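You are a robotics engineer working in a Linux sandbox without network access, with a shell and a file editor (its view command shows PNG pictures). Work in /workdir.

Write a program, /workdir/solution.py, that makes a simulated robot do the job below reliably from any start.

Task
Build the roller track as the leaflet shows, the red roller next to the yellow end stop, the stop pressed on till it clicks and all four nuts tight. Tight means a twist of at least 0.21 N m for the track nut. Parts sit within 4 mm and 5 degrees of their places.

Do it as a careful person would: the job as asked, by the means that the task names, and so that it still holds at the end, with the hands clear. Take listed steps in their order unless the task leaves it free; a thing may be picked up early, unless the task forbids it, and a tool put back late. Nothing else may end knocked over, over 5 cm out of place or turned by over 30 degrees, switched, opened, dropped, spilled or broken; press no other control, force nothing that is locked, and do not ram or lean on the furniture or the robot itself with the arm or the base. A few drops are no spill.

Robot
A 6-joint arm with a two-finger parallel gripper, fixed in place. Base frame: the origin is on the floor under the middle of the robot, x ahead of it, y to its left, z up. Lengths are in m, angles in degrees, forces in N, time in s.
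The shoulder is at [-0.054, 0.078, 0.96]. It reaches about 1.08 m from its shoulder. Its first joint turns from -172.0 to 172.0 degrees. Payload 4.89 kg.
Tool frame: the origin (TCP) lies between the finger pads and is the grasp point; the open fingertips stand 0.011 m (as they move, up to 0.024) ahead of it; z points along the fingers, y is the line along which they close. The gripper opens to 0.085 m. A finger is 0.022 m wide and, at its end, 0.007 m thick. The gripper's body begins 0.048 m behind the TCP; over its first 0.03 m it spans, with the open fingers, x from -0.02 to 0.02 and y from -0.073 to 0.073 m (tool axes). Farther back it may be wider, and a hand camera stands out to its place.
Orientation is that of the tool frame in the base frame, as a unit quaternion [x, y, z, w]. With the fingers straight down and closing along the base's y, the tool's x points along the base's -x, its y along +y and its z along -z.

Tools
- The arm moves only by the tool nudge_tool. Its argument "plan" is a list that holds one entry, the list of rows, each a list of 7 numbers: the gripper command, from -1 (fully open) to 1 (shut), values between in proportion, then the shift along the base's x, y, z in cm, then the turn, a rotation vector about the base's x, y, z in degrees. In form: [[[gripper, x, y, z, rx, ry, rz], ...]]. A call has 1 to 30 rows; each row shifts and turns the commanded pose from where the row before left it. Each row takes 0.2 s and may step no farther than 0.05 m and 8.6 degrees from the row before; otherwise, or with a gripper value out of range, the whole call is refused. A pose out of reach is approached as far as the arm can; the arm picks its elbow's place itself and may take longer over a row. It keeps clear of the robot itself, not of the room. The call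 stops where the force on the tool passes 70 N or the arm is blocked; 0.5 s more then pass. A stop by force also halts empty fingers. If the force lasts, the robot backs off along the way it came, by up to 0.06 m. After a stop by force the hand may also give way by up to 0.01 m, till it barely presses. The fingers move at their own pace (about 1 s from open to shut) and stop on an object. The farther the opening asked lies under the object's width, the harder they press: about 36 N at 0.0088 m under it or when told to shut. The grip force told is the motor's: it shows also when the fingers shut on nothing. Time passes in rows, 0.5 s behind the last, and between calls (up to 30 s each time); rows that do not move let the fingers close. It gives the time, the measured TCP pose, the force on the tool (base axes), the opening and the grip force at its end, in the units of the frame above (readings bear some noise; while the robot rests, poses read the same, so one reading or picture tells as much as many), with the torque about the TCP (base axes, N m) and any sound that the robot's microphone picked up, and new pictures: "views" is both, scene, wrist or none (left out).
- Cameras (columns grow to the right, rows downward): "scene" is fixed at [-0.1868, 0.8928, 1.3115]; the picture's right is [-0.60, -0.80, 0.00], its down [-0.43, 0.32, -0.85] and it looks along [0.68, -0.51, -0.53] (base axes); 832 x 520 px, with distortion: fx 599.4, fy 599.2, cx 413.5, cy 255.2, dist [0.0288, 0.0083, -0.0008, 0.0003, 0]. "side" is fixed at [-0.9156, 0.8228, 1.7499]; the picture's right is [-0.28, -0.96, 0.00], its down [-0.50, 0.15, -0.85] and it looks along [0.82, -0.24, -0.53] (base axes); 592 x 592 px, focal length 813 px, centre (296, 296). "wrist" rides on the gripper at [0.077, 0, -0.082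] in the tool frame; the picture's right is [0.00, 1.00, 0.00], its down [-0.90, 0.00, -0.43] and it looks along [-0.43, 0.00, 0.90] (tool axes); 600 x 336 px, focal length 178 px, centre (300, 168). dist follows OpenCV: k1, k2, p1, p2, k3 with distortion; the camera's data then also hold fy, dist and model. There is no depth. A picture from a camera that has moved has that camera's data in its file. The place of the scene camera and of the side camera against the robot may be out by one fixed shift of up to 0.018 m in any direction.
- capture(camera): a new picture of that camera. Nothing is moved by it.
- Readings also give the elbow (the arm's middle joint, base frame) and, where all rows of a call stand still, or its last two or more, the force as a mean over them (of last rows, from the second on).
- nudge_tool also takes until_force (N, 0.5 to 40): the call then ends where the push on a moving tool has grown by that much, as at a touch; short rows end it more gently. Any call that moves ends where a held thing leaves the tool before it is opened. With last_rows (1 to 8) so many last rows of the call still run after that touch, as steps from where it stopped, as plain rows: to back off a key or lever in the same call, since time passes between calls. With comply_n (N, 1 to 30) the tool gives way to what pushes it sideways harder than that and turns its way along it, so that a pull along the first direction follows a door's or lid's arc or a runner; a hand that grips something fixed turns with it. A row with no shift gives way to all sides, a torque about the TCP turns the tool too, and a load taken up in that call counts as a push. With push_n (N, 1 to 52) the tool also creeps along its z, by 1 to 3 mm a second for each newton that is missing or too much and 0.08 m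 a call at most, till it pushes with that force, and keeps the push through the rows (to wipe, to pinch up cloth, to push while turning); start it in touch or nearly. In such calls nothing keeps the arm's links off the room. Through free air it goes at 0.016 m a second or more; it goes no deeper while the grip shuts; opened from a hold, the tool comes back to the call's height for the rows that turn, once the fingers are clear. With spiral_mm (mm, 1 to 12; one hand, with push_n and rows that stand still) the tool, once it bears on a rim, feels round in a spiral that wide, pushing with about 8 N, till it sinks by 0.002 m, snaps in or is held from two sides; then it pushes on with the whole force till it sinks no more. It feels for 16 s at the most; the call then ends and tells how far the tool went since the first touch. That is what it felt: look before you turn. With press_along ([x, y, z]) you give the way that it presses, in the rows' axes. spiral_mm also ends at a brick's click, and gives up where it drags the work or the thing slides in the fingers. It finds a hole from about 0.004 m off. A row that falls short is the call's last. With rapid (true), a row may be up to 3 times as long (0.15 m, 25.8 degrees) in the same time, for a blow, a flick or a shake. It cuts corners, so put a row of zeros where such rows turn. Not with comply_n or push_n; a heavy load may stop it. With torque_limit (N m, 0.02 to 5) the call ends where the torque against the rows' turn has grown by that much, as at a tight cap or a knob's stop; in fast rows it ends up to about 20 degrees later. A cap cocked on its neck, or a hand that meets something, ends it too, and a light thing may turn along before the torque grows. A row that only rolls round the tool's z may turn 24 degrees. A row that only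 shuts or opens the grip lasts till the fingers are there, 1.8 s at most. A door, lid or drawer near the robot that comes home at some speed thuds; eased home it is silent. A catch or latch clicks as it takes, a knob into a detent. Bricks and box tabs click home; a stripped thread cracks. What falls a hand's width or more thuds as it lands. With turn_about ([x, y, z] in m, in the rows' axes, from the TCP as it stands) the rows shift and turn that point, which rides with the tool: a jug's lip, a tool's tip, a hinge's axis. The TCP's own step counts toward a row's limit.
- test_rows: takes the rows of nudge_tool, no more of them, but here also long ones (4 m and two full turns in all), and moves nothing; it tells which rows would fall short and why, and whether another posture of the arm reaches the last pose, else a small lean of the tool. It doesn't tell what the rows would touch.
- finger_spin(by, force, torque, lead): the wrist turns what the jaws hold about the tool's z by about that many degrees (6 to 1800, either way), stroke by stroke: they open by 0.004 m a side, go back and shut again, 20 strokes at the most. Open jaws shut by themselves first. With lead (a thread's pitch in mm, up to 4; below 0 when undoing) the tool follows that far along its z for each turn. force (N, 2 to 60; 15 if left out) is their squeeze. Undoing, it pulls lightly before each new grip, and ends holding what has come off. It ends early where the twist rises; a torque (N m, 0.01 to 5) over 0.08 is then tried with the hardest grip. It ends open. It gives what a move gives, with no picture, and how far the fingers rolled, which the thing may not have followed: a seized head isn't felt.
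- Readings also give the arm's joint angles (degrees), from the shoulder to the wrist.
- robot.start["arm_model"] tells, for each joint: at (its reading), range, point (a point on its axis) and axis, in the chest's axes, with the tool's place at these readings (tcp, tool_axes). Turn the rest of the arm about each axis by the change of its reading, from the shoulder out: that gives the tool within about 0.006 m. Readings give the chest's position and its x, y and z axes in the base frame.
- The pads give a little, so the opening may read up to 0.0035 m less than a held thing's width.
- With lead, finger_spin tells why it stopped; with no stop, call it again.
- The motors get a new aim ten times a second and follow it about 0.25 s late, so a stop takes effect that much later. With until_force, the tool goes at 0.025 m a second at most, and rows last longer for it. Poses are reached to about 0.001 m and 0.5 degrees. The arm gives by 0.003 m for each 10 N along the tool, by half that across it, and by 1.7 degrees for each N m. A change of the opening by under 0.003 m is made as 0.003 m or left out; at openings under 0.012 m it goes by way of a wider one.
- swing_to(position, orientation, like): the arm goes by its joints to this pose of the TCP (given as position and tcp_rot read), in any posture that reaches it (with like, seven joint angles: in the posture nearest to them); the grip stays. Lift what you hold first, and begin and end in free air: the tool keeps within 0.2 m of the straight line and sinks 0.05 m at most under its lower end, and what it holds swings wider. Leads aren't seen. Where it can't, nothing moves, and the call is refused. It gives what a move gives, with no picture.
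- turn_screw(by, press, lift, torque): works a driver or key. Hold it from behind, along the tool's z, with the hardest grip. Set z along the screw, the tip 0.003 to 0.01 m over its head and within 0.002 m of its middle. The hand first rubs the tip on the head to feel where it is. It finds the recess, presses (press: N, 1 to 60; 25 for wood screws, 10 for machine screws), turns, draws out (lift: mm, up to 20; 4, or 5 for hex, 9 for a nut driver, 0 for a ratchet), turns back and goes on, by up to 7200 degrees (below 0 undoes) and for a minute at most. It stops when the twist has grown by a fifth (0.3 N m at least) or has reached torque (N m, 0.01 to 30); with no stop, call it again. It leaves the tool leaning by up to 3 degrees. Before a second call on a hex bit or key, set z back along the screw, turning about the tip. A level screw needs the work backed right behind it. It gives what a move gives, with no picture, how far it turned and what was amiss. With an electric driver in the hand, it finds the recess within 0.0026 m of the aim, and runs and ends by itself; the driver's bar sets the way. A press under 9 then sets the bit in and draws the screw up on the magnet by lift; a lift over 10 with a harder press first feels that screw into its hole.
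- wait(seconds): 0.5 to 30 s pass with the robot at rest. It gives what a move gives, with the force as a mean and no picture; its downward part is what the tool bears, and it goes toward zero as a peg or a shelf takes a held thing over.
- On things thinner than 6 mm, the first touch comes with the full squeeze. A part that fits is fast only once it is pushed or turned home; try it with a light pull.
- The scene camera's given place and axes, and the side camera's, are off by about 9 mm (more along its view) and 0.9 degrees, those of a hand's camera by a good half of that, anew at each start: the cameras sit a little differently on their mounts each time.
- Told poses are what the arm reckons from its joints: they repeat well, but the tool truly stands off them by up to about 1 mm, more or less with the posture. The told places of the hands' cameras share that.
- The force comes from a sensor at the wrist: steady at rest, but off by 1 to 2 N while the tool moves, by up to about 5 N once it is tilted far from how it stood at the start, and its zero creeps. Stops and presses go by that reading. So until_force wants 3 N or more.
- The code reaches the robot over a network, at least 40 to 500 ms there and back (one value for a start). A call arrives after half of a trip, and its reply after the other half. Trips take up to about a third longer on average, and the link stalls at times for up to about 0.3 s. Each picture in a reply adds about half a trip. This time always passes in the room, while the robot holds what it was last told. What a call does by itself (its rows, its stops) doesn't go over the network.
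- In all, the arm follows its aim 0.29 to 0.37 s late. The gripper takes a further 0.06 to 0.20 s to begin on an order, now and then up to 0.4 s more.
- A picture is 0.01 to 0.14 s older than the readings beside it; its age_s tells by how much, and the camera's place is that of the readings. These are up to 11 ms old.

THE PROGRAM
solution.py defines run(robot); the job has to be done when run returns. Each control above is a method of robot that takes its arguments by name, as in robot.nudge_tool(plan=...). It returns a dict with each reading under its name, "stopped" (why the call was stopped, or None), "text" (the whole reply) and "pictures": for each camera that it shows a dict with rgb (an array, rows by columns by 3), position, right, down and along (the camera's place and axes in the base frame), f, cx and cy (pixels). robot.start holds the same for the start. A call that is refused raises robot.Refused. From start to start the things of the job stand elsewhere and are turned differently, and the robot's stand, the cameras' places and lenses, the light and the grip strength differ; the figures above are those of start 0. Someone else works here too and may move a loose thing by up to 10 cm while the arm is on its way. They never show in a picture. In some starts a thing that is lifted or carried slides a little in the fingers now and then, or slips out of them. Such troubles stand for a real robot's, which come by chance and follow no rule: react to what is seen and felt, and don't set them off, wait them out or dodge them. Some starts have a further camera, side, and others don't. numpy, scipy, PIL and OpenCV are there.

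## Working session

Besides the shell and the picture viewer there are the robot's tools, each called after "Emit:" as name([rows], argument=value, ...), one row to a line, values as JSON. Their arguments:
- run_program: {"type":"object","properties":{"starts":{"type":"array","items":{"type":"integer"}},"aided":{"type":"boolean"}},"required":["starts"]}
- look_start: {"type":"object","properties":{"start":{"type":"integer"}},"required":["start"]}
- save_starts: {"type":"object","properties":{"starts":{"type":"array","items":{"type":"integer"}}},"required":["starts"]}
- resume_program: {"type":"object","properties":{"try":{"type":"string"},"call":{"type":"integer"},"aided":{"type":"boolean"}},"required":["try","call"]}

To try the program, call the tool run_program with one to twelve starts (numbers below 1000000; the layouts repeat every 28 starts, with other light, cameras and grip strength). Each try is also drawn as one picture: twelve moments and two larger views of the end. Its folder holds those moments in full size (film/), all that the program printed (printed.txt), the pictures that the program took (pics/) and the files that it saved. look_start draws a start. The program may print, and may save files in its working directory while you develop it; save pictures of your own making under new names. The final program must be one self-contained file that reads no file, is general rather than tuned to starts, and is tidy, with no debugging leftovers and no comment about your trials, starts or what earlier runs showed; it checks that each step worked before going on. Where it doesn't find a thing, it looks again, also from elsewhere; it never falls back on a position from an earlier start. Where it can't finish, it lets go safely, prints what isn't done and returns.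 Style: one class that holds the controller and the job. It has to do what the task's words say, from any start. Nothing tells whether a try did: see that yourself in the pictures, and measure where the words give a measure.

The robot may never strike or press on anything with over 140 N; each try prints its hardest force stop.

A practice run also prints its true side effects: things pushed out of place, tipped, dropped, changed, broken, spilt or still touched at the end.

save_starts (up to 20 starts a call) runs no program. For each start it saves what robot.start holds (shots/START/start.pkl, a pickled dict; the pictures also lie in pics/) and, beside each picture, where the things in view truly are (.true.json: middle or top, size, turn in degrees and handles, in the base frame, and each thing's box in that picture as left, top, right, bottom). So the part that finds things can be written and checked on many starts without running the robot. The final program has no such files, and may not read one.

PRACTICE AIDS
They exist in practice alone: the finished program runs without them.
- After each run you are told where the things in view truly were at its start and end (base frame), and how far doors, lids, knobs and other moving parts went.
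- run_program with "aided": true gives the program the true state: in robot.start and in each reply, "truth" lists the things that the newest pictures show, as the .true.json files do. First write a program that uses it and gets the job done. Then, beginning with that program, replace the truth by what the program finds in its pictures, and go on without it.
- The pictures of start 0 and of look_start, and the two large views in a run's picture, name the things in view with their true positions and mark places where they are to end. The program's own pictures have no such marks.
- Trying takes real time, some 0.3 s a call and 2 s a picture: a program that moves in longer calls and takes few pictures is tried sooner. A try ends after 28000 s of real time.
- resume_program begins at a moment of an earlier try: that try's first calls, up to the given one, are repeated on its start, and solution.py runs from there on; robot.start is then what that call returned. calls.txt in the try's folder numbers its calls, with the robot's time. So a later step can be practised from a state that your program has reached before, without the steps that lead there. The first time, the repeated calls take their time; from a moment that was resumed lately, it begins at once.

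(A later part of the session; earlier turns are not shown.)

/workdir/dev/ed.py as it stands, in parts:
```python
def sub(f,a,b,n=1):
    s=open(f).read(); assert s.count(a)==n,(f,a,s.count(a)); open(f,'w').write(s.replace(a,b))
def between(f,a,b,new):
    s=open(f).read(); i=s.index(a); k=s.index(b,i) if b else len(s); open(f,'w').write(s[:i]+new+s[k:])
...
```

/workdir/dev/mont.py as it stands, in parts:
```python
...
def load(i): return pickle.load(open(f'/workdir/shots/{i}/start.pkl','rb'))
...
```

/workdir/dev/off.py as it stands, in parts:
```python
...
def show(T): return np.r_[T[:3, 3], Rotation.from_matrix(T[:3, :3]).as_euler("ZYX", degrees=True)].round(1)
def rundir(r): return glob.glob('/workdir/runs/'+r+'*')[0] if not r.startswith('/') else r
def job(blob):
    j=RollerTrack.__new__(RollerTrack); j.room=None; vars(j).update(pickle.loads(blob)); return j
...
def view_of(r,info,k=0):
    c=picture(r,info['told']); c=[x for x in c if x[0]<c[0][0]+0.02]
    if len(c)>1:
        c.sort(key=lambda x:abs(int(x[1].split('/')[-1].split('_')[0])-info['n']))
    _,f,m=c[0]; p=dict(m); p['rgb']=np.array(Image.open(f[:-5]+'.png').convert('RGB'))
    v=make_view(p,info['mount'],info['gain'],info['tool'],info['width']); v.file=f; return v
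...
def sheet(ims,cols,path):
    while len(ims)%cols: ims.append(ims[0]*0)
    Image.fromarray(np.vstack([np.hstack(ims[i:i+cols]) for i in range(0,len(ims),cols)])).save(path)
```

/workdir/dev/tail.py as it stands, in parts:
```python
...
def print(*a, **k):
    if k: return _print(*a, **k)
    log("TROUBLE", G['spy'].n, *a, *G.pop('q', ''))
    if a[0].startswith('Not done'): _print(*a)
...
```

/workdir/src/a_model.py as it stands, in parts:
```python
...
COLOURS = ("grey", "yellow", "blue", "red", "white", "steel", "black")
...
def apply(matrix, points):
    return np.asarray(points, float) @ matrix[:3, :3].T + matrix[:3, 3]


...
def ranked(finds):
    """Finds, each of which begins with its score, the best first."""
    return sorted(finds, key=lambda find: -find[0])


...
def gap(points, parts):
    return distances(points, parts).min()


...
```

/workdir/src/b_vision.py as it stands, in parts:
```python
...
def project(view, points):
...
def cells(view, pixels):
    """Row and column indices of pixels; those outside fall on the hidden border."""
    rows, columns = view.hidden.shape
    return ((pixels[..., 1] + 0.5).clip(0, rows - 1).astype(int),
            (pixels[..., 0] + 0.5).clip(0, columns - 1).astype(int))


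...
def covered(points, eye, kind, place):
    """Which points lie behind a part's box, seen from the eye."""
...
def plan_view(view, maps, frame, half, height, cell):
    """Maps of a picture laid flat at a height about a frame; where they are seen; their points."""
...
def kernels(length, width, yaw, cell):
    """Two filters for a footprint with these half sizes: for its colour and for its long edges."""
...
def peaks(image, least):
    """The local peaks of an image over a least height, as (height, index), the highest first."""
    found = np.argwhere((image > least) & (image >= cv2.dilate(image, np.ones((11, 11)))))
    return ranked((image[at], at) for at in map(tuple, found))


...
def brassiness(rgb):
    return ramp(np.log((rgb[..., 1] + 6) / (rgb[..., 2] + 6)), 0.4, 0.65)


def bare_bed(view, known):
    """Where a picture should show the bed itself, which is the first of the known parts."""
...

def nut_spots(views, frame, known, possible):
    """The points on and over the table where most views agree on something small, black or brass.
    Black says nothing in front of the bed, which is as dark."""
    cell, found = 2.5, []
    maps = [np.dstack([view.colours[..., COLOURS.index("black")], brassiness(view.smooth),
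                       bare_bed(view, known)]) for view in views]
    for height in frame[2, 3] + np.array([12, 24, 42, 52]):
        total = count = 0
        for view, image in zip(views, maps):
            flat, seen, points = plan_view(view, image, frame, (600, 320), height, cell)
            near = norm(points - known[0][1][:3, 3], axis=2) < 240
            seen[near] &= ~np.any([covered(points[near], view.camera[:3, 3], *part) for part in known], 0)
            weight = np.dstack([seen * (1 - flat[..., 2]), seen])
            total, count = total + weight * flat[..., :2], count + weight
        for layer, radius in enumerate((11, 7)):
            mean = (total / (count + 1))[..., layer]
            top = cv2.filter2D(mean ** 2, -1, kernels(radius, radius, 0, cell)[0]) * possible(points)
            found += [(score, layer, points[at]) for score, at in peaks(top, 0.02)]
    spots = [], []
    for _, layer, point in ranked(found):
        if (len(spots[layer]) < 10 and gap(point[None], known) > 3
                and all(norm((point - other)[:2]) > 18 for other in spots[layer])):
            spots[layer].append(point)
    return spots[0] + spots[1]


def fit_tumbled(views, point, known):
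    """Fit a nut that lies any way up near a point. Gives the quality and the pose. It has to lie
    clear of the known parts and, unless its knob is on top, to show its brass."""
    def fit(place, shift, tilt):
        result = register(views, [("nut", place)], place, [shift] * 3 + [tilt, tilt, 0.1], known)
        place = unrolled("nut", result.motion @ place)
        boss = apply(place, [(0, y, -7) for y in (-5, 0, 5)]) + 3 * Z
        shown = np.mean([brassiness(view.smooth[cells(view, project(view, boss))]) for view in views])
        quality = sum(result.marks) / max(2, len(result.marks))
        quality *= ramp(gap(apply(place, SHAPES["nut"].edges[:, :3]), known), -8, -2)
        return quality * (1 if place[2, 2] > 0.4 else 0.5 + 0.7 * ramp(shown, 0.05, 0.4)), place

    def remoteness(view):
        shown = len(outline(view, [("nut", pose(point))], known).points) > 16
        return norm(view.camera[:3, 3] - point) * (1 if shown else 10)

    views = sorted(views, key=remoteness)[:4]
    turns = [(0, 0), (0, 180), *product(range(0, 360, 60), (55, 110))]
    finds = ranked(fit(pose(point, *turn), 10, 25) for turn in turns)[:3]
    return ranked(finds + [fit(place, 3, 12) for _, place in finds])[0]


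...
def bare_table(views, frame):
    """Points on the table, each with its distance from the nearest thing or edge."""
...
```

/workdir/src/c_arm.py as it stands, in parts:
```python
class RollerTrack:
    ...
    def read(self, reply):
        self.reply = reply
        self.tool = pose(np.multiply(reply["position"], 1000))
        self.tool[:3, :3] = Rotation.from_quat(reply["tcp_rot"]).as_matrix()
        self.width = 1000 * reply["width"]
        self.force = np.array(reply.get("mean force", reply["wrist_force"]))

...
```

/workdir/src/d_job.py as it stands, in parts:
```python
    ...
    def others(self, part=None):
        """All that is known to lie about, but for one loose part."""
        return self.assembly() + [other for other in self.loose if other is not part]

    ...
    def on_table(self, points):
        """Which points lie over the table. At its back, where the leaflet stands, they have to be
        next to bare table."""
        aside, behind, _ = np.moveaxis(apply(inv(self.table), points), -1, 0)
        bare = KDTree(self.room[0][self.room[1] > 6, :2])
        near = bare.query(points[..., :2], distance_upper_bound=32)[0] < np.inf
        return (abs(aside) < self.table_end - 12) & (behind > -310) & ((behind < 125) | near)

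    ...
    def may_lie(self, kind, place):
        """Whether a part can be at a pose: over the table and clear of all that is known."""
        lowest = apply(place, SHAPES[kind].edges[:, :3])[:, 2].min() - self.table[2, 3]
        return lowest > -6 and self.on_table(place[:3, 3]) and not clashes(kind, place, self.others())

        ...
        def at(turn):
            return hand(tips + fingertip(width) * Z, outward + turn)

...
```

```bash
cd /workdir && tail -n +351 src/d_job.py
```

```text
        """Lower the held part to a pose till it rests, and let go."""
        kind, held = self.held.kind, self.held
        tool = place @ inv(held.grip)
        self.travel(shifted(tool, 30 * Z))
        self.move(shifted(tool, 16 * Z))
        self.feel(shifted(tool, -60 * Z), 4, 3)
        part = kind, unrolled(kind, self.tool @ held.grip)
        part[1][2, 3] = place[2, 3]
        self.let_go()
        self.loose.append(part)
        return part

    # ---- Turning parts upright ----

    def find_holes(self, part):
        """Look at one narrow face of the stop, and turn its frame so that the holes lie at -z."""
        place, outward = part[1], self.outward(part[1][:3, 3])
        if (2 * Z - toward(outward)) @ place[:3, 2] > 0:
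            place[:] = place @ pose(roll=180)
        if abs(place[2, 2]) > 0.7:
            goal = self.viewpoint(place[:3, 3], outward, 0, 230)
        else:
            goal = self.viewpoint(place[:3, 3], bearing(place[:3, 2]), -35, 210)
        self.travel(goal)
        view = self.look(goal)
        self.sight(part, view)
        spots = [(x, 0, -31) for x in (-PEG_Y, PEG_Y, -10, 0, 10)]
        levels = view.smooth[cells(view, project(view, apply(place, spots)))][:, 0]
        if levels[:2].mean() > 0.7 * levels[2:].mean():
            place[:] = place @ pose(roll=180)

    def upright(self, kind):
        """A loose part of a kind that lies the right way up; it is tipped over till it does."""
        part = self.nearest(kind)
        for _ in range(8):
            flat, place = self.lies_flat(part), part[1]
            if kind == "stop" and flat and abs(place[2, 1]) < 0.7:
                self.find_holes(part)
            if place[2, 2] > 0.7 and (flat or kind not in ("nut", "stop")):
                return part
            flip = flat and self.grasp_for(part, True)[0] < 12
            self.take(part, flip)
            part = self.set_aside(flip)
        raise RuntimeError(f"the {kind} could not be turned upright")

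    # ---- Building in ----

    def hand_over(self, point, heading):
        """The upright tool pose at a point, along a heading or against it, as suits the arm."""
        return min((hand(point, heading + turn) for turn in (0, 180)),
                   key=lambda place: abs(self.posture(place)[2]))

    def tool_for(self, seat, height):
        """The tool pose that has the held part a height over a seat on the bed."""
        return shifted(self.bed @ seat, height * Z) @ inv(self.held.grip)

    def end_heights(self, seat):
        """How high the held part's ends are over their seat."""
        half = SHAPES[self.held.kind].size[0] * 0.45 * X
        return apply(inv(self.bed @ seat) @ self.tool @ self.held.grip, [half, -half])[:, 2]

    def hover(self, seat, height):
        """Hold the part over its seat, measuring both in one picture."""
        view = self.look(self.tool_for(seat, height))
        self.check_hold(view)
        self.track([view])

    def insert(self, seat):
        """Bring the held part to a seat and lower it in."""
        kind = self.held.kind
        entry = HANDLING[kind].entry
        seat = min((seat @ pose(yaw=yaw) for yaw in ((0,) if kind == "nut" else (0, 180))),
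                   key=lambda seat: abs(self.posture(self.tool_for(seat, 0))[2])
                   + 500 * (not self.reaches(self.tool_for(seat, 60), 2)))
        self.travel(self.tool_for(seat, entry + 30))
        self.hover(seat, entry + 30)
        for x, y in ((0, 0), (0, 0), (1, 1), (-1, -1)):
            self.hover(seat, entry + 6)
            aim = seat @ pose((x, y, 0))
            self.settle(self.tool_for(aim, entry + 4))
            if self.lower(aim):
                return
            self.wiggle(0.8, entry + 6 - min(*self.end_heights(seat), entry))
        raise RuntimeError(f"the {kind} does not go in")

    def lower(self, seat):
        """Lower the held part from just over the track. Tells whether it got down to its seat."""
        handling = HANDLING[self.held.kind]

        def down_to(height, force=4):
            self.feel(shifted(self.aim, min(0, height - self.end_heights(seat).mean()) * Z), force, 3)

        def is_under(height):
            self.check_hold(self.look())
            return self.end_heights(seat).max() < max(height, handling.slack)

        if self.held.kind == "nut":
            down_to(6)
            if self.end_heights(seat).mean() > handling.slack:
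                self.send([self.aim], 2, push_n=5, spiral_mm=5, press_along=[0, 0, -1])
                self.aim = self.tool
            return self.end_heights(seat).mean() < handling.slack + 1
        for height in handling.catches:
            down_to(height - 2)
            for size in (1, 1.8):
                self.wiggle(size)
                down_to(self.end_heights(seat).mean() - 5)
                if is_under(height - 3):
                    break
            else:
                return False
        for _ in range(2):
            down_to(-3, 6)
            if is_under(0):
                return True
        return False

    def bed_in(self, seat):
        """Feel that both ends of a bar are down; rub one that is not, to get it over the shoulder."""
        for x in (-112, 112):
            for size in (1.2, 1.6, 2, 2.4, 0):
                height = self.touch(apply(self.bed @ seat, (x, 0, 3)))
                if height < 3 or not size:
                    break
                self.wiggle(size)
            if abs(height) > 3:
                raise RuntimeError("the bar does not lie on its rail")

    def tighten(self, seat, tips):
        """Run the nut between the fingertips down its stud, stroke by stroke, and pull it tight."""
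        outward, width = self.outward(tips), SHAPES["nut"].size[1]

        def at(turn):
            return hand(tips + fingertip(width) * Z, outward + turn)

        def turn_to(end, opening, **options):
            """Work the fingers, then turn the hand. Tells whether it got to the end."""
            start = wrap(bearing(-self.aim[:3, 0]) - outward)
            turns = np.linspace(start, end, int(abs(end - start) / 24.5) + 2)[1:]
            self.opening = opening
            if self.send([self.aim, *map(at, turns)], rapid=True, **options):
                return True
            self.aim = self.tool
            return False

        self.grip(38)
        self.move(at(wrap(bearing(-self.aim[:3, 0]) - outward)))
        for _ in range(10):
            tips[2] = max(tips[2] - 2, self.bed[2, 3] + 47)
            turn_to(120, 38)
            free = turn_to(-120, 0, torque_limit=0.2)
            if abs(self.width - width) > 1.5:
                raise RuntimeError("the nut is not on its stud")
            if not free:
                break
        tips[2] = self.bed[2, 3] + 47
        for torque in (0.36, 0.36, 0.36, 0.32, 0.28):
            turn_to(0, 38)
            self.read(self.robot.finger_spin(by=90, torque=torque, lead=1))
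            self.aim = self.tool
            if "torque asked" in (self.reply["stopped"] or ""):
                break
        else:
            raise RuntimeError("the nut did not get tight")
        if self.touch(apply(self.bed @ seat, 8 * Z)) > 3.5:
            raise RuntimeError("the nut is not all the way down")

    def press(self, seat):
        """Press the stop down with the shut fingertips till it clicks."""
        if not -3 < self.touch(apply(self.bed @ seat, 31 * Z)) < HANDLING["stop"].slack:
            raise RuntimeError("the stop is not on its pegs")
        while not self.clicked:
            sunk = (self.tool - self.aim)[2, 3]
            if self.force[2] > 56 or sunk > 30 or not self.send([shifted(self.aim, -2 * Z)], 2):
                self.aim = self.tool
                raise RuntimeError("the stop did not click")

    def confirm(self, kind, seat):
        """See from above that a rail or roller sits in its seat."""
        view = self.look(self.within_reach(shifted(self.aim, 65 * Z)))
        self.track([view], fresh=[(kind, self.bed @ seat)])
        place = self.bed @ seat
        fit = best_fit([view], [(kind, place)], place,
                       [(1, 1, 1, 0.2, 0.2, 0.3), (5, 5, 20, 1, 5, 2)], self.assembly())
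        if fit.quality < 0.35 or not self.sits_at((kind, fit.motion @ place), seat, 4.5):
            raise RuntimeError(f"the {kind} does not sit right")

    # ---- Making room ----

    def plan_pull(self):
        """The shift that brings the far studs within reach of the upright tool and meets the
        fewest things; the beds along its way; and the small things that are in that way."""
        studs = apply(self.bed, [(x, y, 130) for x, y in STUDS])
        plans = []
        for angle in range(-30, 31, 10):
            way, length = toward(bearing(self.front()[:3, 1]) + 180 + angle), 0
            while not all(self.reaches(hand(stud + length * way, self.outward(stud)), 14 if length else 8)
                          for stud in studs):
                length += 4
            beds = [("bed", shifted(self.bed, share * length * way)) for share in (0.3, 0.6, 1)]
            blockers = [part for part in self.loose if gap(bulk(*part), beds)
                        < min(gap(bulk(*part), [("bed", self.bed)]) - 4, 16 if part[0] == "nut" else 26)]
            small = [part for part in blockers if part[0] in ("nut", "stop")]
            cost = 20 * len(blockers) - 19 * len(small) + length / 50 + abs(angle) / 60
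            plans.append((cost, length * way, beds, small))
        return min(plans, key=lambda plan: plan[0])[1:]

    def make_room(self, kind):
        """Take other parts off the track. While it is bare but for its rails, and the arm can't
        reach all studs, clear the way and pull it nearer."""
        for _ in range(12):
            pull, beds, blockers = self.plan_pull() if len(self.built) in (2, 3) else (0 * Z, [], [])
            blockers += [part for part in self.loose
                         if self.on_track(part) and (part[0] != kind or pull.any())]
            if blockers:
                self.take(min(blockers, key=lambda part: self.grasp_for(part)[0] - 5 * (part[0] == "stop")))
                self.set_aside(avoid=beds)
            elif pull.any():
                self.pull_bed(pull)
            else:
                return
        raise RuntimeError("the bed could not be drawn within reach")

    def pull_bed(self, pull):
        def grasp(height):
            rail = self.bed @ self.built[1][1]
            return self.hand_over(apply(rail, (height - 3 + fingertip(20)) * Z), bearing(rail[:3, 0]))

        self.opening = 36
        self.travel(grasp(70))
        self.track([self.look(grasp(70))])
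        self.move(grasp(28))
        if self.feel(grasp(0), 6, 6):
            raise RuntimeError("something is in the way to the rail")
        self.grip(0)
        before = self.tool
        self.send(self.line_to(shifted(self.aim, pull), 7), 1)
        self.aim = self.tool
        self.bed = shifted(self.bed, (self.tool - before)[:3, 3] * (1, 1, 0))
        self.grip(36)
        self.track([self.look(shifted(self.aim, 100 * Z))])

    # ---- The job ----

    def steps(self):
        """The leaflet's steps, each as the kind of part and its seat."""
        far = np.sign(self.bed[:3, 1] @ self.table[:3, 1]) * STUD_Y
        return [
            *(("rail", pose((0, y, 23))) for y in (-far, far)),
            *(("roller", pose((x, 0, 32), 90)) for x in SLOTS[:-1]),
            ("red roller", pose((SLOTS[-1], 0, 32), 90)),
            *(("bar", pose((0, y, 41))) for y in (far, -far)),
            *(("nut", pose((*stud, 52), bearing(stud))) for stud in STUDS),
            ("stop", pose((PEG_X, 0, 39), 90))]

    def fit(self, kind, seat):
        """Build one part in. After a mishap it may lie in its seat already."""
        rest = [part for part in self.loose
                if part[0] != kind or not self.sits_at(part, seat, HANDLING[kind].slack)]
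        if len(rest) < len(self.loose):
            self.loose, self.opening = rest, 40
            place = self.bed @ seat
            above = self.hand_over(apply(place, (SHAPES[kind].size[2] / 2 + 40) * Z),
                                   bearing(place[:3, 0]))
            self.travel(above)
            self.track([self.look(above)], fresh=[(kind, place)])
            tips = apply(self.bed @ seat, Z)
        else:
            self.make_room(kind)
            self.take(self.upright(kind))
            self.insert(seat)
            tips = apply(self.tool @ self.held.grip, -3 * Z)
            if kind != "nut":
                self.let_go()
            self.held = None
        if kind == "bar":
            self.bed_in(seat)
        elif kind == "nut":
            self.tighten(seat, tips)
        elif kind == "stop":
            self.press(seat)
        else:
            self.confirm(kind, seat)
        self.built.append((kind, seat))

    def free_the_hand(self):
        """Put back what is held, or else open the fingers off whatever is between them."""
        if self.held:
            self.put_down(self.held.home)
        elif self.opening < self.width - 3:
            self.grip(self.width + 10)

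    def attempt(self, kind, seat):
        """Fit a part, looking over the table afresh after each mishap."""
        for tries in range(TRIES):
            try:
                if tries or not self.surveys:
                    self.free_the_hand()
                    self.survey([(kind, seat)])
                return self.fit(kind, seat)
            except (RuntimeError, self.robot.Refused) as trouble:
                print(f"Fitting a {kind}: {trouble}.")
        raise RuntimeError(f"a {kind} could not be fitted")

    def withdraw(self):
        """Let go of what is held, if need be right below the hand, and lift the hand clear."""
        with suppress(RuntimeError, self.robot.Refused):
            self.free_the_hand()
        with suppress(RuntimeError, self.robot.Refused):
            if self.held:
                self.feel(shifted(self.aim, -300 * Z))
                self.let_go()
        with suppress(RuntimeError, self.robot.Refused):
            if self.table is not None:
                self.rise(200)

    def build(self):
        """Do the whole job, or as much of it as can be done."""
        try:
            self.find_bed()
            self.calibrate()
            for kind, seat in self.steps():
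                self.attempt(kind, seat)
        except (RuntimeError, self.robot.Refused) as trouble:
            left = {kind: handling.count - sum(name == kind for name, _ in self.built)
                    for kind, handling in HANDLING.items()}
            print(f"Not done, as {trouble}. Still to be fitted:",
                  ", ".join(f"{count} x {kind}" for kind, count in left.items() if count))
        finally:
            self.withdraw()


def run(robot):
    RollerTrack(robot).build()
```

```bash
cd /workdir && cat dev/tail.py; cat dev/tum.py; cat dev/off.py; cat lg.sh; ls runs
```

```text
import pickle, time, traceback, sys
np.set_printoptions(suppress=True, linewidth=220)
LOG = open("log.txt", "w")
DROP, ONLY, CAP, TEST = 0, None, 1100, None
#OPTIONS#
def flat(a): return ' '.join(map(flat, a)) if isinstance(a, tuple) else str(a.tolist()).replace(', ', ' ') if isinstance(a, np.ndarray) else str(a)
def log(*a): print(flat(a), file=LOG, flush=True)
def show(T): return np.r_[T[:3, 3], Rotation.from_matrix(T[:3, :3]).as_euler("ZYX", degrees=True)].round(1)
class Spy:
    def __init__(s, robot): s.r = robot; s.start = robot.start; s.Refused = robot.Refused; s.n = 0; s.last = robot.start; s.cap = CAP; s.held = None; s.rng = np.random.default_rng(int(abs(robot.start['pictures']['wrist']['rgb'].sum())) if robot.start.get('pictures') else 0)
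    def __getattr__(s, name):
        def call(**k):
            if s.n > s.cap: raise KeyError('call cap')
            j = G['j']
            if j.held is not None and j.held is not s.held:
                s.held = j.held; s.fuse = int(s.rng.uniform(3, 45)) if s.rng.random() < DROP else 1e9
            if j.held is not None and name == 'nudge_tool' and DROP:
                rows = k['plan'][0]; s.fuse -= len(rows)
                if s.fuse < 0:
                    at = max(0, len(rows) + int(s.fuse)); g = 1 - (j.width + 14) / 42.5; s.fuse = 1e9; log('   !! forced drop', s.n + 1, j.held.kind)
                    k = dict(plan=[rows[:at][:23] + [[g, *r[1:]] for r in rows[at:at + 2]] + [[g] + [0] * 6] * 3 + [[1] + [0] * 6]], **({'views': 'wrist'} if 'views' in k else {}))
            s.n += 1; s.last = r = getattr(s.r, name)(**k)
            extra = [l for l in r['text'].split('\n') if l.startswith('heard') or 'out of reach' in l]
            if extra or (r['stopped'] and 'until_force' not in k and 'torque_limit' not in k and name != 'finger_spin'): log('   !!', s.n, (r['stopped'] or '')[:60], extra)
            return r
        return call
G = {}
FITS, SURV, STATES = [], [], {}
_solve_mount, _best, _register, _print, _make_view = solve_mount, best_fit, register, print, make_view
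def make_view(picture, mount, gain, tool=None, opening=85):
    v = _make_view(picture, mount, gain, tool, opening); v.info = dict(n=G['spy'].n, told=v.told, mount=mount, gain=gain, tool=tool, width=opening, truth=G['spy'].last.get('truth'))
    return v
def solve_mount(shots, bed):
    out = _solve_mount(shots, bed)
    log("mount", show(out[0]), "bed", show(out[1]), "miss", round(out[2], 3), len(shots))
    return out
def noted(plain):
    def wrapped(views, parts, frame, spread, others=()):
        fit = plain(views, parts, frame, spread, others)
        who = sys._getframe(1).f_code.co_name
        if who in ("track", "sight", "check_hold", "confirm", "inspect"):
            d = show(inv(frame) @ fit.motion @ frame)[:5]
            G.setdefault('q', []).append(f"{who[:2]}{fit.quality:.2f}".replace('0.', '.') + (flat(d) if abs(d).max() > 1.4 else ''))
            FITS.append(dict(n=G['spy'].n, who=who, parts=[(k, p.copy()) for k, p in parts], frame=frame, spread=spread, others=[(k, p.copy()) for k, p in others], motion=fit.motion, quality=fit.quality, views=[{**v.info, 'truth': None} for v in views]))
        return fit
    return wrapped
register, best_fit = noted(register), noted(best_fit)
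def print(*a, **k):
    if k: return _print(*a, **k)
    log("TROUBLE", G['spy'].n, *a, *G.pop('q', ''))
    if a[0].startswith('Not done'): _print(*a)
def trace(name, after=None):
    plain = getattr(RollerTrack, name)
    def wrapped(self, *a, **k):
        out = plain(self, *a, **k)
        log(f"{G['spy'].n} {name}", after(self, out, *a) if after else '', *G.pop('q', ''))
        return out
    setattr(RollerTrack, name, wrapped)
def rel(j): return show(inv(j.bed) @ j.tool @ j.held.grip) if j.held else ''
def state(j): return pickle.dumps({k: v for k, v in vars(j).items() if k not in ('robot', 'reply', 'room', 'find_bed', 'calibrate')})
_stock = RollerTrack.take_stock
def stock(self, views, frames, seats):
    SURV.append(dict(n=G['spy'].n, state=state(self), views=[v.info for v in views], frames=frames, seats=seats)); old = [p[:3, 3].copy() for k, p in self.loose]; t = time.time()
    _stock(self, views, frames, seats)
    new = [(k, show(inv(self.table) @ p).round().astype(int)) for k, p in self.loose if not any(norm(p[:3, 3] - o) < 4 for o in old)]
    log(f"{G['spy'].n} survey {time.time() - t:.0f}s missing", [k for k in HANDLING if self.missing(k)], 'new', tuple(new), *G.pop('q', ''))
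RollerTrack.take_stock = stock
_accept = RollerTrack.accept
def accept(self, kind, finds, least):
    if least == .53: log(G['spy'].n, 'close', round(finds[0][0], 2), show(inv(self.bed) @ finds[0][1]).round().astype(int), 'tilt', int(np.degrees(np.arccos(finds[0][1][2, 2]))))
    _accept(self, kind, finds, least)
RollerTrack.accept = accept
trace('pull_bed', lambda j, o, *a: (a[0].round(), show(j.bed)[:4]))
trace('take', lambda j, o, *a: (j.held.kind, round(j.width, 1), j.reply['grasp_force'], round(j.held.opening), show(DOWN @ j.held.grip)))
trace('settle', lambda j, o, *a: (rel(j),))
trace('lower', lambda j, o, *a: (o, rel(j), j.force.round(1)))
trace('put_down', lambda j, o, *a: show(inv(j.table) @ o[1]))
trace('confirm', lambda j, o, *a: (a[0], j.reply['time']))
trace('tighten', lambda j, o, *a: j.reply['time'])
trace('find_holes', lambda j, o, *a: show(inv(j.table) @ a[0][1]))
trace('press', lambda j, o, *a: (j.force.round(1), show(inv(j.bed) @ j.tool)[:3]))
trace('touch', lambda j, o, *a: round(o, 1))
def saving(name):
    plain = getattr(RollerTrack, name)
    def wrapped(self, *a):
        STATES[G['spy'].n] = pickle.dumps({k: v for k, v in vars(self).items() if k not in ('robot', 'reply', 'find_bed', 'calibrate')})
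        log(f"== {G['spy'].n} {name}", a[0] if a else '', self.reply['time'])
        return plain(self, *a)
    setattr(RollerTrack, name, wrapped)
saving('attempt'); saving('free_the_hand')
_steps = RollerTrack.steps
RollerTrack.steps = lambda self: ([_steps(self)[i] for i in ONLY] if ONLY else _steps(self))[len(self.built) - 1:]
def toss(j, part, where, roll=0, height=None):
    """practice only: carry a part somewhere and let it fall"""
    j.take(part); g = j.held.grip
    place = pose(where, bearing((j.tool @ g)[:3, 0]))
    j.travel(place @ inv(g))
    if roll: j.move(place @ pose(roll=roll) @ inv(g))
    if height is not None: j.move(shifted(j.aim, (j.table[2, 3] + height - (j.aim @ g)[2, 3]) * Z))
    o = j.width + 16; j.held = None; j.grip(o); j.send([j.aim], 4); j.move(shifted(j.aim, 40 * Z))
    log('TOSSED', part[0], apply(inv(j.table), where).round())
_attempt = RollerTrack.attempt
def attempt(j, kind, seat):
    rng = G['spy'].rng
    if TEST == 'rail' and len(j.built) == 2:
        part = j.nearest('rail'); where = part[1][:3, 3].copy() if rng.random() < .5 else j.bed[:3, 3] + 25 * Z
        toss(j, part, where, rng.choice([-50, 50]), 60); j.surveys = 0
    if TEST in ('nuts', 'nutdata') and len(j.built) == 11:
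        for k in range(4 if TEST == 'nutdata' else 3):
            where = apply(j.bed, (rng.uniform(-175, 175), rng.uniform(-150, 150), 70))
            try: toss(j, j.nearest('nut'), where)
            except RuntimeError as e: log('toss failed', str(e)); j.free_the_hand()
        j.surveys = 0
        if TEST == 'nutdata':
            j.survey([(kind, seat)]); out = []
            nuts = {tuple(np.round(t['centre'], 2)): t for i in SURV[-1]['views'] for t in i['truth'] if t['name'] == 'track nut'}
            for x, turn in product((-110, 0, 110), (-35, 35)):
                p = apply(j.bed, (x, 0, 30)); out.append(('scan', p, j.look(j.viewpoint(p, j.outward(p) + turn, -10, 230)).info))
            for t in nuts.values():
                p = np.multiply(t['centre'], 1000) + rng.uniform(-10, 10, 3)
                if p[2] > 700:
                    for turn, pitch in ((-50, -15), (0, 15), (50, -15)):
                        out.append((t, p, j.look(j.viewpoint(p, j.outward(p) + turn, pitch, 185)).info))
            pickle.dump(out, open('close.pkl', 'wb')); raise KeyError('data done')
    return _attempt(j, kind, seat)
RollerTrack.attempt = attempt
RESUME = None
#RESUME#
def run(robot):
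    G['spy'] = spy = Spy(robot)
    if RESUME:
        G['j'] = j = RollerTrack.__new__(RollerTrack); vars(j).update(pickle.loads(RESUME[1])); j.robot = spy; j.read(robot.start); spy.n = RESUME[0]; spy.cap += spy.n
        j.find_bed = j.calibrate = lambda: None; vars(j).setdefault('clicked', False)
        if RESUME[2]: j.surveys = 0
    else:
        G['j'] = j = RollerTrack(spy)
    try:
        j.build(); log("DONE", len(j.built))
    except Exception:
        log(traceback.format_exc()); _print("FAILED", traceback.format_exc().splitlines()[-1])
    for name, what in (('states', STATES), ('fits', FITS), ('surv', SURV)): pickle.dump(what, open(name + '.pkl', 'wb'))
exec(open('/workdir/dev/off.py').read())
from multiprocessing import Pool
def cases():
    for d in sorted(glob.glob('runs/024*'))+sorted(glob.glob('runs/025*')):
        S=[s for s in pickle.load(open(d+'/surv.pkl','rb')) if len(s['views'])==10 or '024' in d]
        for s in ([S[-1]] if '024' in d else S[:1]+S[-1:][:len(S)>2]): yield d[5:],s
def work(case):
    r,s=case; j=job(s['state'])
    T=list({tuple(np.round(t['centre'],2)):t for i in s['views'] for t in i['truth'] or [] if t['name']=='track nut'}.values())
    if not T: return ''
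    views=[view_of(r,i) for i in s['views']]; j.room=bare_table(views,j.table)
    j.loose=[p for p in j.loose if p[0]!='nut']; others=j.others(); t0=time.time()
    T=[t for t in T if gap(np.multiply([t['centre']],1000),[o for o in others if o[0]=='nut'])>0]
    P=nut_spots(views,j.table,others,j.on_table)
    F=[fit_tumbled(views,p,others) for p in P]; o=r+f" {s['n']} {time.time()-t0:.0f}s"
    F=distinct('nut',[f for f in F if f[0]>.25 and j.may_lie('nut',f[1])]); seen=[]
    for q,p in F[:7]:
        k=[t for t in T if norm(p[:3,3]-np.multiply(t['centre'],1000))<14]; seen+=k
        o+=f" {q:.2f}"+(f"(t{k[0]['tilt']})" if k else f"{apply(inv(j.table),p[:3,3]).round().astype(int).tolist()}".replace(' ',''))
    for t in T:
        c=np.multiply(t['centre'],1000)
        if t not in seen: o+=f"\n     MISS t{t['tilt']} {apply(inv(j.table),c).round()} on_table {j.on_table(c)} spot {[k for k,p in enumerate(P) if norm((p-c)[:2])<15]} q{fit_tumbled(views,c,others)[0]:.2f}"
    return o
if __name__=='__main__':
    with Pool(2) as P:
        for o in P.imap(work,list(cases())):
            if o: print(o,flush=True)
# offline helpers: load the sources and saved states
import pickle,glob,json,sys,time
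from PIL import Image
exec(''.join(open('/workdir/src/'+n+'.py').read() for n in ('a_model','b_vision','c_arm','d_job')))
np.set_printoptions(suppress=True, linewidth=220)
def show(T): return np.r_[T[:3, 3], Rotation.from_matrix(T[:3, :3]).as_euler("ZYX", degrees=True)].round(1)
def rundir(r): return glob.glob('/workdir/runs/'+r+'*')[0] if not r.startswith('/') else r
def job(blob):
    j=RollerTrack.__new__(RollerTrack); j.room=None; vars(j).update(pickle.loads(blob)); return j
def state(r,n): return job(pickle.load(open(rundir(r)+'/states.pkl','rb'))[n])
_idx={}
def picture(r,told):
    d=rundir(r)
    if d not in _idx: _idx[d]=[(f,json.load(open(f))) for f in sorted(glob.glob(d+'/pics/*wrist.json'))]
    c=[(norm(np.multiply(m['position'],1000)-told[:3,3])+100*norm(m['along']-told[:3,2]),f,m) for f,m in _idx[d]]
    return sorted(c,key=lambda x:x[0])
def view_of(r,info,k=0):
    c=picture(r,info['told']); c=[x for x in c if x[0]<c[0][0]+0.02]
    if len(c)>1:
        c.sort(key=lambda x:abs(int(x[1].split('/')[-1].split('_')[0])-info['n']))
    _,f,m=c[0]; p=dict(m); p['rgb']=np.array(Image.open(f[:-5]+'.png').convert('RGB'))
    v=make_view(p,info['mount'],info['gain'],info['tool'],info['width']); v.file=f; return v
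def draw(v,parts,others=(),scale=2,col=(255,0,255),im=None):
    if im is None: im=cv2.resize(v.rgb.clip(0,255).astype(np.uint8),None,fx=scale,fy=scale,interpolation=cv2.INTER_CUBIC)
    for p in outline(v,parts,others).pixels: cv2.circle(im,tuple(int(x) for x in ((p+.5)*scale).round()),1,col,-1)
    return im
def sheet(ims,cols,path):
    while len(ims)%cols: ims.append(ims[0]*0)
    Image.fromarray(np.vstack([np.hstack(ims[i:i+cols]) for i in range(0,len(ims),cols)])).save(path)
# lg.sh RUNGLOB [grep pattern] [width]
for d in /workdir/runs/$1*; do echo "#### $d"; grep -E "${2:-.}" $d/log.txt | cut -c1-${3:-200}; done
003_start0
004_start0
005_start0
006_start0
007_start0
008_start0
009_start0
010_start27
011_start11
011_start13
011_start20
012_start0
013_start0
014_start0
015_start0
015_start11
016_start11
017_start100
017_start101
017_start102
017_start103
017_start104
017_start105
017_start106
017_start107
018_start100
019_start0
019_start11
019_start13
019_start20
020_start108
020_start109
020_start110
020_start111
020_start112
020_start113
021_start114
021_start115
021_start116
021_start117
021_start118
021_start119
022_start120
022_start121
022_start122
022_start123
022_start124
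022_start125
023_start126
023_start127
023_start128
023_start129
023_start130
023_start131
024_start132
024_start133
024_start134
024_start135
024_start136
024_start137
024_start138
024_start139
025_start140
025_start141
025_start142
025_start143
025_start144
025_start145
```

```bash
cd /workdir && cp -r src src_bak5 && cat > dev/ns.py <<'EOF'
exec(open('/workdir/dev/off.py').read())
ims=[]
for r in ['025_start140','025_start141','025_start142','025_start143','025_start144','025_start145']:
    S=[s for s in pickle.load(open(rundir(r)+'/surv.pkl','rb')) if len(s['views'])==10]
    if not S: continue
    s=S[0]; j=job(s['state'])
    T=list({tuple(np.round(t['centre'],2)):t for i in s['views'] for t in i['truth'] or [] if t['name']=='track nut'}.values())
    views=[view_of(r,i) for i in s['views']]
    for t in T:
        c=np.multiply(t['centre'],1000); l=apply(inv(j.table),c)
        if t['tilt']>150 and l[2]<15:
            print(r,l.round(),t['tilt'])
            row=[]
            for v in views:
                p=project(v,c[None])[0]; x,y=p.round().astype(int)
                im=np.zeros((40,40,3),np.uint8)
                if 20<x<580 and 20<y<316:
                    im=v.rgb[y-20:y+20,x-20:x+20].clip(0,255).astype(np.uint8)
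                    q=cells(v,project(v,(c+4*Z)[None])); print('   ',v.hidden[q],v.smooth[q].round(),brassiness(v.smooth[y-4:y+5,x-4:x+5]).max().round(2),norm(v.camera[:3,3]-c).round())
                row.append(cv2.resize(im,None,fx=3,fy=3,interpolation=cv2.INTER_CUBIC))
            ims+=row
sheet(ims,10,'v/a.png')
EOF
python dev/ns.py
```

```text
025_start140 [-194.  101.    8.] 180
    [False] [[216. 197. 178.]] 0.97 748.0
    [False] [[105.  80.  46.]] 0.8 663.0
    [False] [[163. 129.  75.]] 1.0 511.0
    [False] [[109.  81.  45.]] 0.69 534.0
    [False] [[92. 67. 28.]] 1.0 515.0
    [False] [[104.  80.  40.]] 1.0 380.0
    [False] [[108.  82.  41.]] 0.97 420.0
    [False] [[256. 211. 121.]] 1.0 399.0
    [False] [[108.  83.  46.]] 0.51 594.0
025_start141 [-33. 165.   8.] 180
    [False] [[86. 63. 28.]] 1.0 620.0
    [False] [[86. 67. 43.]] 0.1 601.0
    [ True] [[50. 47. 48.]] 0.0 499.0
    [False] [[116.  92.  63.]] 0.0 624.0
    [False] [[182. 145.  79.]] 1.0 655.0
    [False] [[217. 169.  86.]] 1.0 504.0
    [ True] [[102.  79.  49.]] 0.15 522.0
    [False] [[122.  92.  36.]] 1.0 392.0
    [False] [[109.  81.  36.]] 1.0 440.0
    [ True] [[30. 30. 32.]] 0.0 485.0
025_start141 [-246. -139.    8.] 180
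    [False] [[102.  74.  25.]] 1.0 438.0
    [False] [[86. 63. 17.]] 1.0 385.0
    [False] [[143. 106.  34.]] 1.0 486.0
    [False] [[125.  94.  49.]] 1.0 589.0
    [False] [[114.  87.  54.]] 0.52 557.0
    [False] [[131. 100.  43.]] 1.0 321.0
    [False] [[123.  89.  26.]] 1.0 309.0
025_start142 [-132.   75.    7.] 180
    [False] [[92. 72. 39.]] 1.0 524.0
    [False] [[146. 148. 158.]] 0.0 507.0
    [False] [[122.  94.  48.]] 1.0 468.0
    [False] [[245. 236. 248.]] 0.0 603.0
    [False] [[117.  92.  57.]] 1.0 681.0
    [False] [[212. 206. 222.]] 0.0 525.0
    [False] [[181. 144.  72.]] 1.0 354.0
    [False] [[179. 181. 195.]] 0.0 372.0
    [ True] [[35. 33. 33.]] 0.0 382.0
025_start142 [-180.  -96.    7.] 180
    [False] [[102.  76.  33.]] 1.0 456.0
    [False] [[89. 69. 32.]] 1.0 397.0
    [False] [[69. 42.  9.]] 1.0 449.0
    [False] [[126.  95.  51.]] 1.0 549.0
    [False] [[82. 63. 33.]] 1.0 501.0
    [False] [[36. 22.  5.]] 1.0 335.0
    [False] [[42. 25.  5.]] 1.0 292.0
    [False] [[65. 41. 12.]] 1.0 323.0
```

View /workdir/v/a.png

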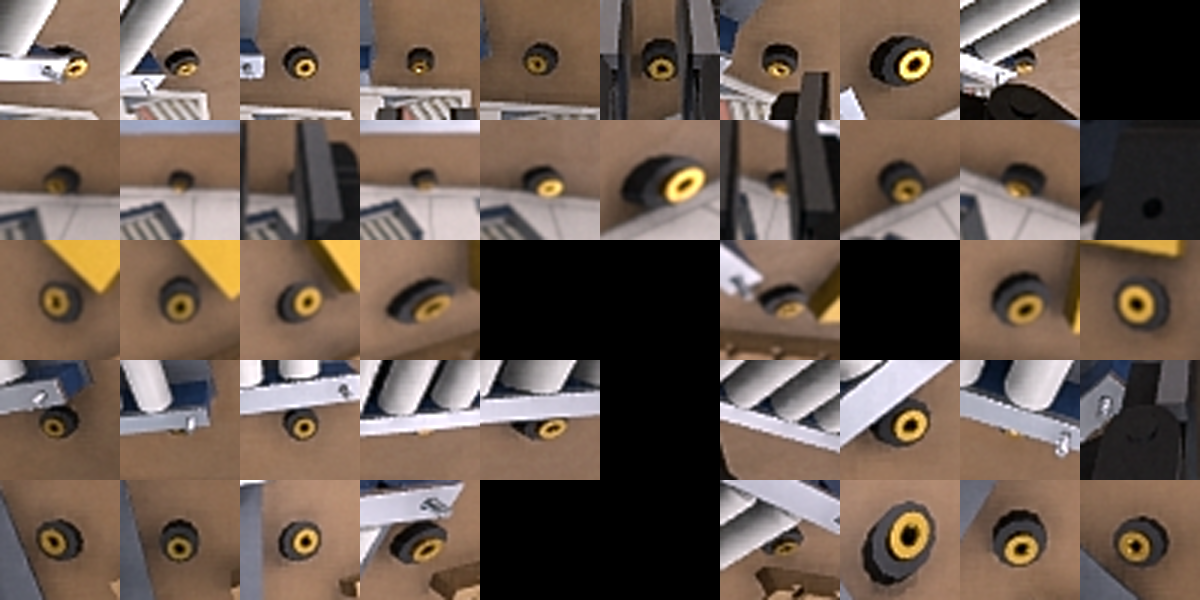

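```bash
cd /workdir && cat > /tmp/e.py <<'EOF'
exec(open('dev/ed.py').read())
between(B,'def nut_spots(','def fit_tumbled(','''def nut_spots(views, frame, known, possible):
    """The points on the table and on the track where most views agree on something small that is
    black and brass, or brass alone. Black says nothing in front of the bed, which is as dark."""
    cell, found = 2.5, []
    maps = [np.dstack([view.colours[..., [COLOURS.index("black"), COLOURS.index("yellow")]].max(2),
                       brassiness(view.smooth), bare_bed(view, known)]) for view in views]
    for height in (12, 24, 42, 52):
        total = count = 0
        for view, image in zip(views, maps):
            flat, seen, points = plan_view(view, image, frame, (600, 320), frame[2, 3] + height, cell)
            near = norm(points - known[0][1][:3, 3], axis=2) < 220
            eye = view.camera[:3, 3]
            seen[near] &= ~np.any([covered(points[near], eye, *part) for part in known], axis=0)
            weight = np.dstack([seen * (1 - flat[..., 2]), seen])
            total, count = total + weight * flat[..., :2], count + weight
        on_track = (abs(apply(inv(known[0][1]), points)) < (165, 110, np.inf)).all(2)
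        allowed = possible(points) if height < 20 else on_track
        for layer, radius in enumerate((11, 7)):
            mean = (total / (count + 1))[..., layer]
            top = cv2.filter2D(mean ** 2, -1, kernels(radius, radius, 0, cell)[0]) * allowed
            found += [(score, layer, points[at]) for score, at in peaks(top, 0.02)]
    spots = [], []
    for _, layer, point in ranked(found):
        if (len(spots[layer]) < 10 and gap(point[None], known) > 3
                and all(norm((point - other)[:2]) > 18 for other in spots[layer])):
            spots[layer].append(point)
    return spots[0] + spots[1]


''')
EOF
cat dev/ed.py; python /tmp/e.py && grep -n "def fit_tumbled" src/b_vision.py && OMP_NUM_THREADS=1 timeout 570 python dev/tum.py
```

```text
def sub(f,a,b,n=1):
    s=open(f).read(); assert s.count(a)==n,(f,a,s.count(a)); open(f,'w').write(s.replace(a,b))
def between(f,a,b,new):
    s=open(f).read(); i=s.index(a); k=s.index(b,i) if b else len(s); open(f,'w').write(s[:i]+new+s[k:])
A,B,C,D,T='src/a_model.py','src/b_vision.py','src/c_arm.py','src/d_job.py','dev/tail.py'
434:def fit_tumbled(views, point, known):
024_start132 381 31s 0.81(t0) 0.81(t0) 0.68(t54) 0.44[-35,204,18]
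     MISS t90 [ -12. -113.   23.] on_table True spot [] q0.35
024_start133 334 34s 0.86(t0) 0.79(t0) 0.57(t110) 0.55(t180) 0.47[-38,216,18]
024_start134 306 30s 0.66(t90) 0.62(t120) 0.60(t41) 0.43[2,199,13] 0.40(t180) 0.36[198,201,17] 0.29[164,-301,9]
024_start136 296 24s 0.77(t1) 0.68(t14) 0.51(t38) 0.50(t119) 0.30[-28,64,38]
024_start137 364 35s 0.83(t4) 0.76(t41) 0.71(t52) 0.35[2,160,14]
     MISS t90 [ 126. -135.   22.] on_table True spot [] q0.81
024_start138 292 27s 0.85(t0) 0.84(t0) 0.62(t36) 0.59(t180) 0.37[-98,61,38] 0.34[-50,63,36] 0.28[124,70,32]
025_start140 292 29s 0.80(t37) 0.77(t0) 0.63(t40) 0.35[-81,-67,36]
     MISS t180 [-194.  101.    8.] on_table True spot [] q0.36
025_start140 787 29s 0.26[42,-55,48]
     MISS t180 [-194.  101.    8.] on_table True spot [] q0.35
025_start141 337 32s 0.97(t0) 0.93(t0) 0.58[0,198,18] 0.49(t180) 0.43(t180)
025_start141 709 31s
     MISS t180 [-33. 165.   8.] on_table True spot [16] q0.36
025_start142 331 32s 0.90(t0) 0.75(t51) 0.49(t180) 0.49(t180) 0.44[-15,202,16] 0.30[-79,-112,34]
025_start142 698 32s 0.81(t90) 0.44[178,184,20] 0.41[-16,201,17] 0.28[-39,-107,43]
025_start143 294 29s 0.87(t0) 0.76(t0) 0.72(t0) 0.69(t55) 0.38[-57,-273,20] 0.35[13,13,20]
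025_start143 546 29s 0.71(t0) 0.49[-45,203,17] 0.28[7,64,38] 0.27[53,-8,21] 0.25[259,-300,8]
025_start144 354 28s 0.87(t7) 0.84(t0) 0.63(t0) 0.59(t54) 0.30[76,-28,37]
```

```bash
cd /workdir && cat > dev/ns.py <<'EOF'
exec(open('/workdir/dev/off.py').read())
r='025_start140'
s=[s for s in pickle.load(open(rundir(r)+'/surv.pkl','rb')) if len(s['views'])==10][0]; j=job(s['state'])
views=[view_of(r,i) for i in s['views']]; j.room=bare_table(views,j.table)
j.loose=[p for p in j.loose if p[0]!='nut']; known=j.others()
c=apply(j.table,(-194,101,12))
_p=peaks; ims=[]
def peaks(image,least):
    out=_p(image,least); at=(int((101+320)/2.5),int((-194+600)/2.5))
    print(image[at[0]-3:at[0]+4,at[1]-3:at[1]+4].max().round(3),[(round(float(s),2),(a[1]*2.5-600,a[0]*2.5-320)) for s,a in out[:6]]); ims.append((image[::-1].clip(0,.4)*630).astype(np.uint8))
    return out
P=nut_spots(views,j.table,known,j.on_table)
print(apply(inv(j.table),P).round().tolist(), gap(c[None],known), [(k,gap(c[None],[(k,p)]).round()) for k,p in known if gap(c[None],[(k,p)])<30])
sheet(ims[:2],2,'v/a.png')
EOF
python dev/ns.py 2>&1 | sed 's/np.float64//g'
```

```text
0.064 [(0.55, ((-107.5), (-227.5))), (0.53, ((-237.5), (-77.5))), (0.51, ((137.5), (-185.0))), (0.46, ((147.5), (-222.5))), (0.43, ((95.0), (-210.0))), (0.42, ((102.5), (-235.0)))]
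0.197 [(0.55, ((140.0), (-180.0))), (0.51, ((-40.0), (-2.5))), (0.5, ((152.5), (-225.0))), (0.5, ((100.0), (-240.0))), (0.48, ((90.0), (-210.0))), (0.43, ((120.0), (-192.5)))]
0.0 [(0.07, ((87.5), (72.5))), (0.04, ((-152.5), (82.5))), (0.04, ((160.0), (95.0))), (0.04, ((132.5), (110.0))), (0.03, ((105.0), (110.0))), (0.03, ((45.0), (72.5)))]
-0.0 [(0.34, ((45.0), (-5.0))), (0.34, ((-40.0), (-7.5))), (0.28, ((5.0), (-5.0)))]
-0.0 [(0.34, ((90.0), (17.5))), (0.25, ((45.0), (70.0))), (0.25, ((2.5), (70.0))), (0.24, ((-82.5), (70.0))), (0.21, ((-40.0), (70.0))), (0.21, ((-85.0), (-65.0)))]
-0.0 [(0.05, ((-40.0), (-10.0))), (0.03, ((45.0), (-10.0))), (0.02, ((2.5), (-10.0))), (0.02, ((-40.0), (-30.0)))]
-0.0 [(0.56, ((90.0), (15.0))), (0.1, ((122.5), (102.5))), (0.1, ((2.5), (65.0))), (0.1, ((-37.5), (65.0))), (0.1, ((-80.0), (65.0))), (0.09, ((132.5), (65.0)))]
-0.0 [(0.03, ((-37.5), (-12.5))), (0.02, ((42.5), (-12.5)))]
[[90.0, 15.0, 52.0], [-108.0, -227.0, 12.0], [-238.0, -77.0, 12.0], [45.0, 70.0, 42.0], [2.0, 70.0, 42.0], [-83.0, 70.0, 42.0], [520.0, 258.0, 12.0], [-40.0, 70.0, 42.0], [-85.0, -65.0, 42.0], [87.0, 70.0, 42.0], [-40.0, -2.0, 12.0], [-465.0, 280.0, 12.0], [500.0, 253.0, 12.0], [547.0, 288.0, 12.0], [5.0, -2.0, 12.0], [-488.0, 280.0, 12.0], [-507.0, 317.0, 12.0], [525.0, 253.0, 12.0], [50.0, 0.0, 12.0], [-358.0, 295.0, 12.0]] 41.85021523207484 []
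```

```bash
cd /workdir && cat > /tmp/e.py <<'EOF'
exec(open('dev/ed.py').read())
sub(B,'''    """The points on the table and on the track where most views agree on something small that is
    black and brass, or brass alone. Black says nothing in front of the bed, which is as dark."""''','''    """The points on the table and on the track where most views agree on something small, black
    or brass. Black says nothing in front of the bed, which is as dark."""''')
sub(B,'''view.colours[..., [COLOURS.index("black"), COLOURS.index("yellow")]].max(2),
                       brassiness(view.smooth), bare_bed(view, known)])''','''view.colours[..., COLOURS.index("black")], brassiness(view.smooth),
                       bare_bed(view, known)])''')
sub(D,'''(behind > -310) & ((behind < 125) | near)''','''(behind > -310) & (behind < 125 + 65 * near)''')
EOF
python /tmp/e.py && OMP_NUM_THREADS=1 timeout 570 python dev/tum.py
```

```text
024_start132 381 25s 0.81(t0) 0.81(t0) 0.68(t54) 0.32[-12,-129,19] 0.29[-44,-13,9]
     MISS t90 [ -12. -113.   23.] on_table True spot [17] q0.35
024_start133 334 24s 0.86(t0) 0.79(t0) 0.57(t110) 0.55(t180) 0.35[42,-134,43]
024_start134 306 24s 0.64(t120) 0.61(t90) 0.60(t41) 0.40(t180) 0.29[164,-301,9] 0.28[-34,13,17]
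024_start136 296 17s 0.77(t1) 0.68(t14) 0.51(t38) 0.50(t119) 0.30[-28,64,38]
024_start137 364 24s 0.83(t4) 0.80(t90) 0.76(t41) 0.72(t52) 0.35[2,160,14] 0.32[-13,-59,28]
024_start138 292 20s 0.85(t0) 0.84(t0) 0.62(t36) 0.59(t180) 0.37[-98,61,38] 0.34[-50,63,36] 0.28[124,70,32]
025_start140 292 27s 0.80(t37) 0.77(t0) 0.63(t40) 0.35[-81,-67,36]
     MISS t180 [-194.  101.    8.] on_table True spot [14] q0.36
025_start140 787 26s 0.28[135,67,36] 0.26[42,-55,48]
     MISS t180 [-194.  101.    8.] on_table True spot [14] q0.35
025_start141 337 23s 0.97(t0) 0.93(t0) 0.49(t180) 0.43(t180)
025_start141 709 20s
     MISS t180 [-33. 165.   8.] on_table True spot [13] q0.36
025_start142 331 26s 0.90(t0) 0.75(t51) 0.49(t180) 0.49(t180) 0.30[-79,-112,34]
025_start142 698 20s 0.81(t90) 0.28[-39,-107,43]
025_start143 294 18s 0.87(t0) 0.76(t0) 0.72(t0) 0.69(t55) 0.38[-57,-273,20] 0.35[13,13,20]
025_start143 546 20s 0.71(t0) 0.28[7,64,38] 0.27[53,-8,21] 0.25[259,-300,8]
025_start144 354 21s 0.87(t7) 0.84(t0) 0.63(t0) 0.60(t54) 0.30[76,-28,37]
```

```bash
cd /workdir && cat > dev/ns.py <<'EOF'
exec(open('/workdir/dev/off.py').read())
for r,k in (('025_start140',0),('025_start141',-1)):
  s=[s for s in pickle.load(open(rundir(r)+'/surv.pkl','rb')) if len(s['views'])==10][k]; j=job(s['state'])
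  views=[view_of(r,i) for i in s['views']]; j.room=bare_table(views,j.table)
  j.loose=[p for p in j.loose if p[0]!='nut']; known=j.others()
  P=nut_spots(views,j.table,known,j.on_table)
  for p in P:
    if p[2]<j.table[2,3]+15:
        q,T=fit_tumbled(views,p,known); print(apply(inv(j.table),p).round(),round(q,2),show(inv(j.table)@T),j.may_lie('nut',T))
EOF
python dev/ns.py 2>&1 | sed 's/np.float64//g'
```

```text
[-108. -227.   12.] 0.77 [-107.2 -228.8    8.9    4.1    0.4    0. ] True
[-238.  -77.   12.] 0.8 [-234.5  -79.4   12.2  115.7   36.6    0. ] True
[-40.  -2.  12.] 0.22 [-41.   -0.9   1.1 141.4   2.2 180. ] False
[ 5. -2. 12.] 0.2 [  5.3  -0.8   1.4  48.    2.6 180. ] False
[50.  0. 12.] 0.03 [ 50.5   0.5  12.3  -4.6   1.1 180. ] True
[  72. -175.   12.] 0.06 [  79.6 -169.    11.6  -25.5   40.2  180. ] False
[-195.  103.   12.] 0.37 [-195.3  102.1    6.2   92.3   27.2 -180. ] False
[-212.  -15.   12.] 0.13 [-225.3   -8.     9.7   88.2   64.6    0. ] True
[167. 185.  12.] 0.24 [158.6 177.5  -2.9  71.7  44.2  -0. ] False
[372. -15.  12.] 0.13 [369.3 -10.4  13.9  93.9  84.8   0. ] True
[-32. 168.  12.] 0.41 [ -32.8  165.9    7.   113.2   31.5 -180. ] False
```

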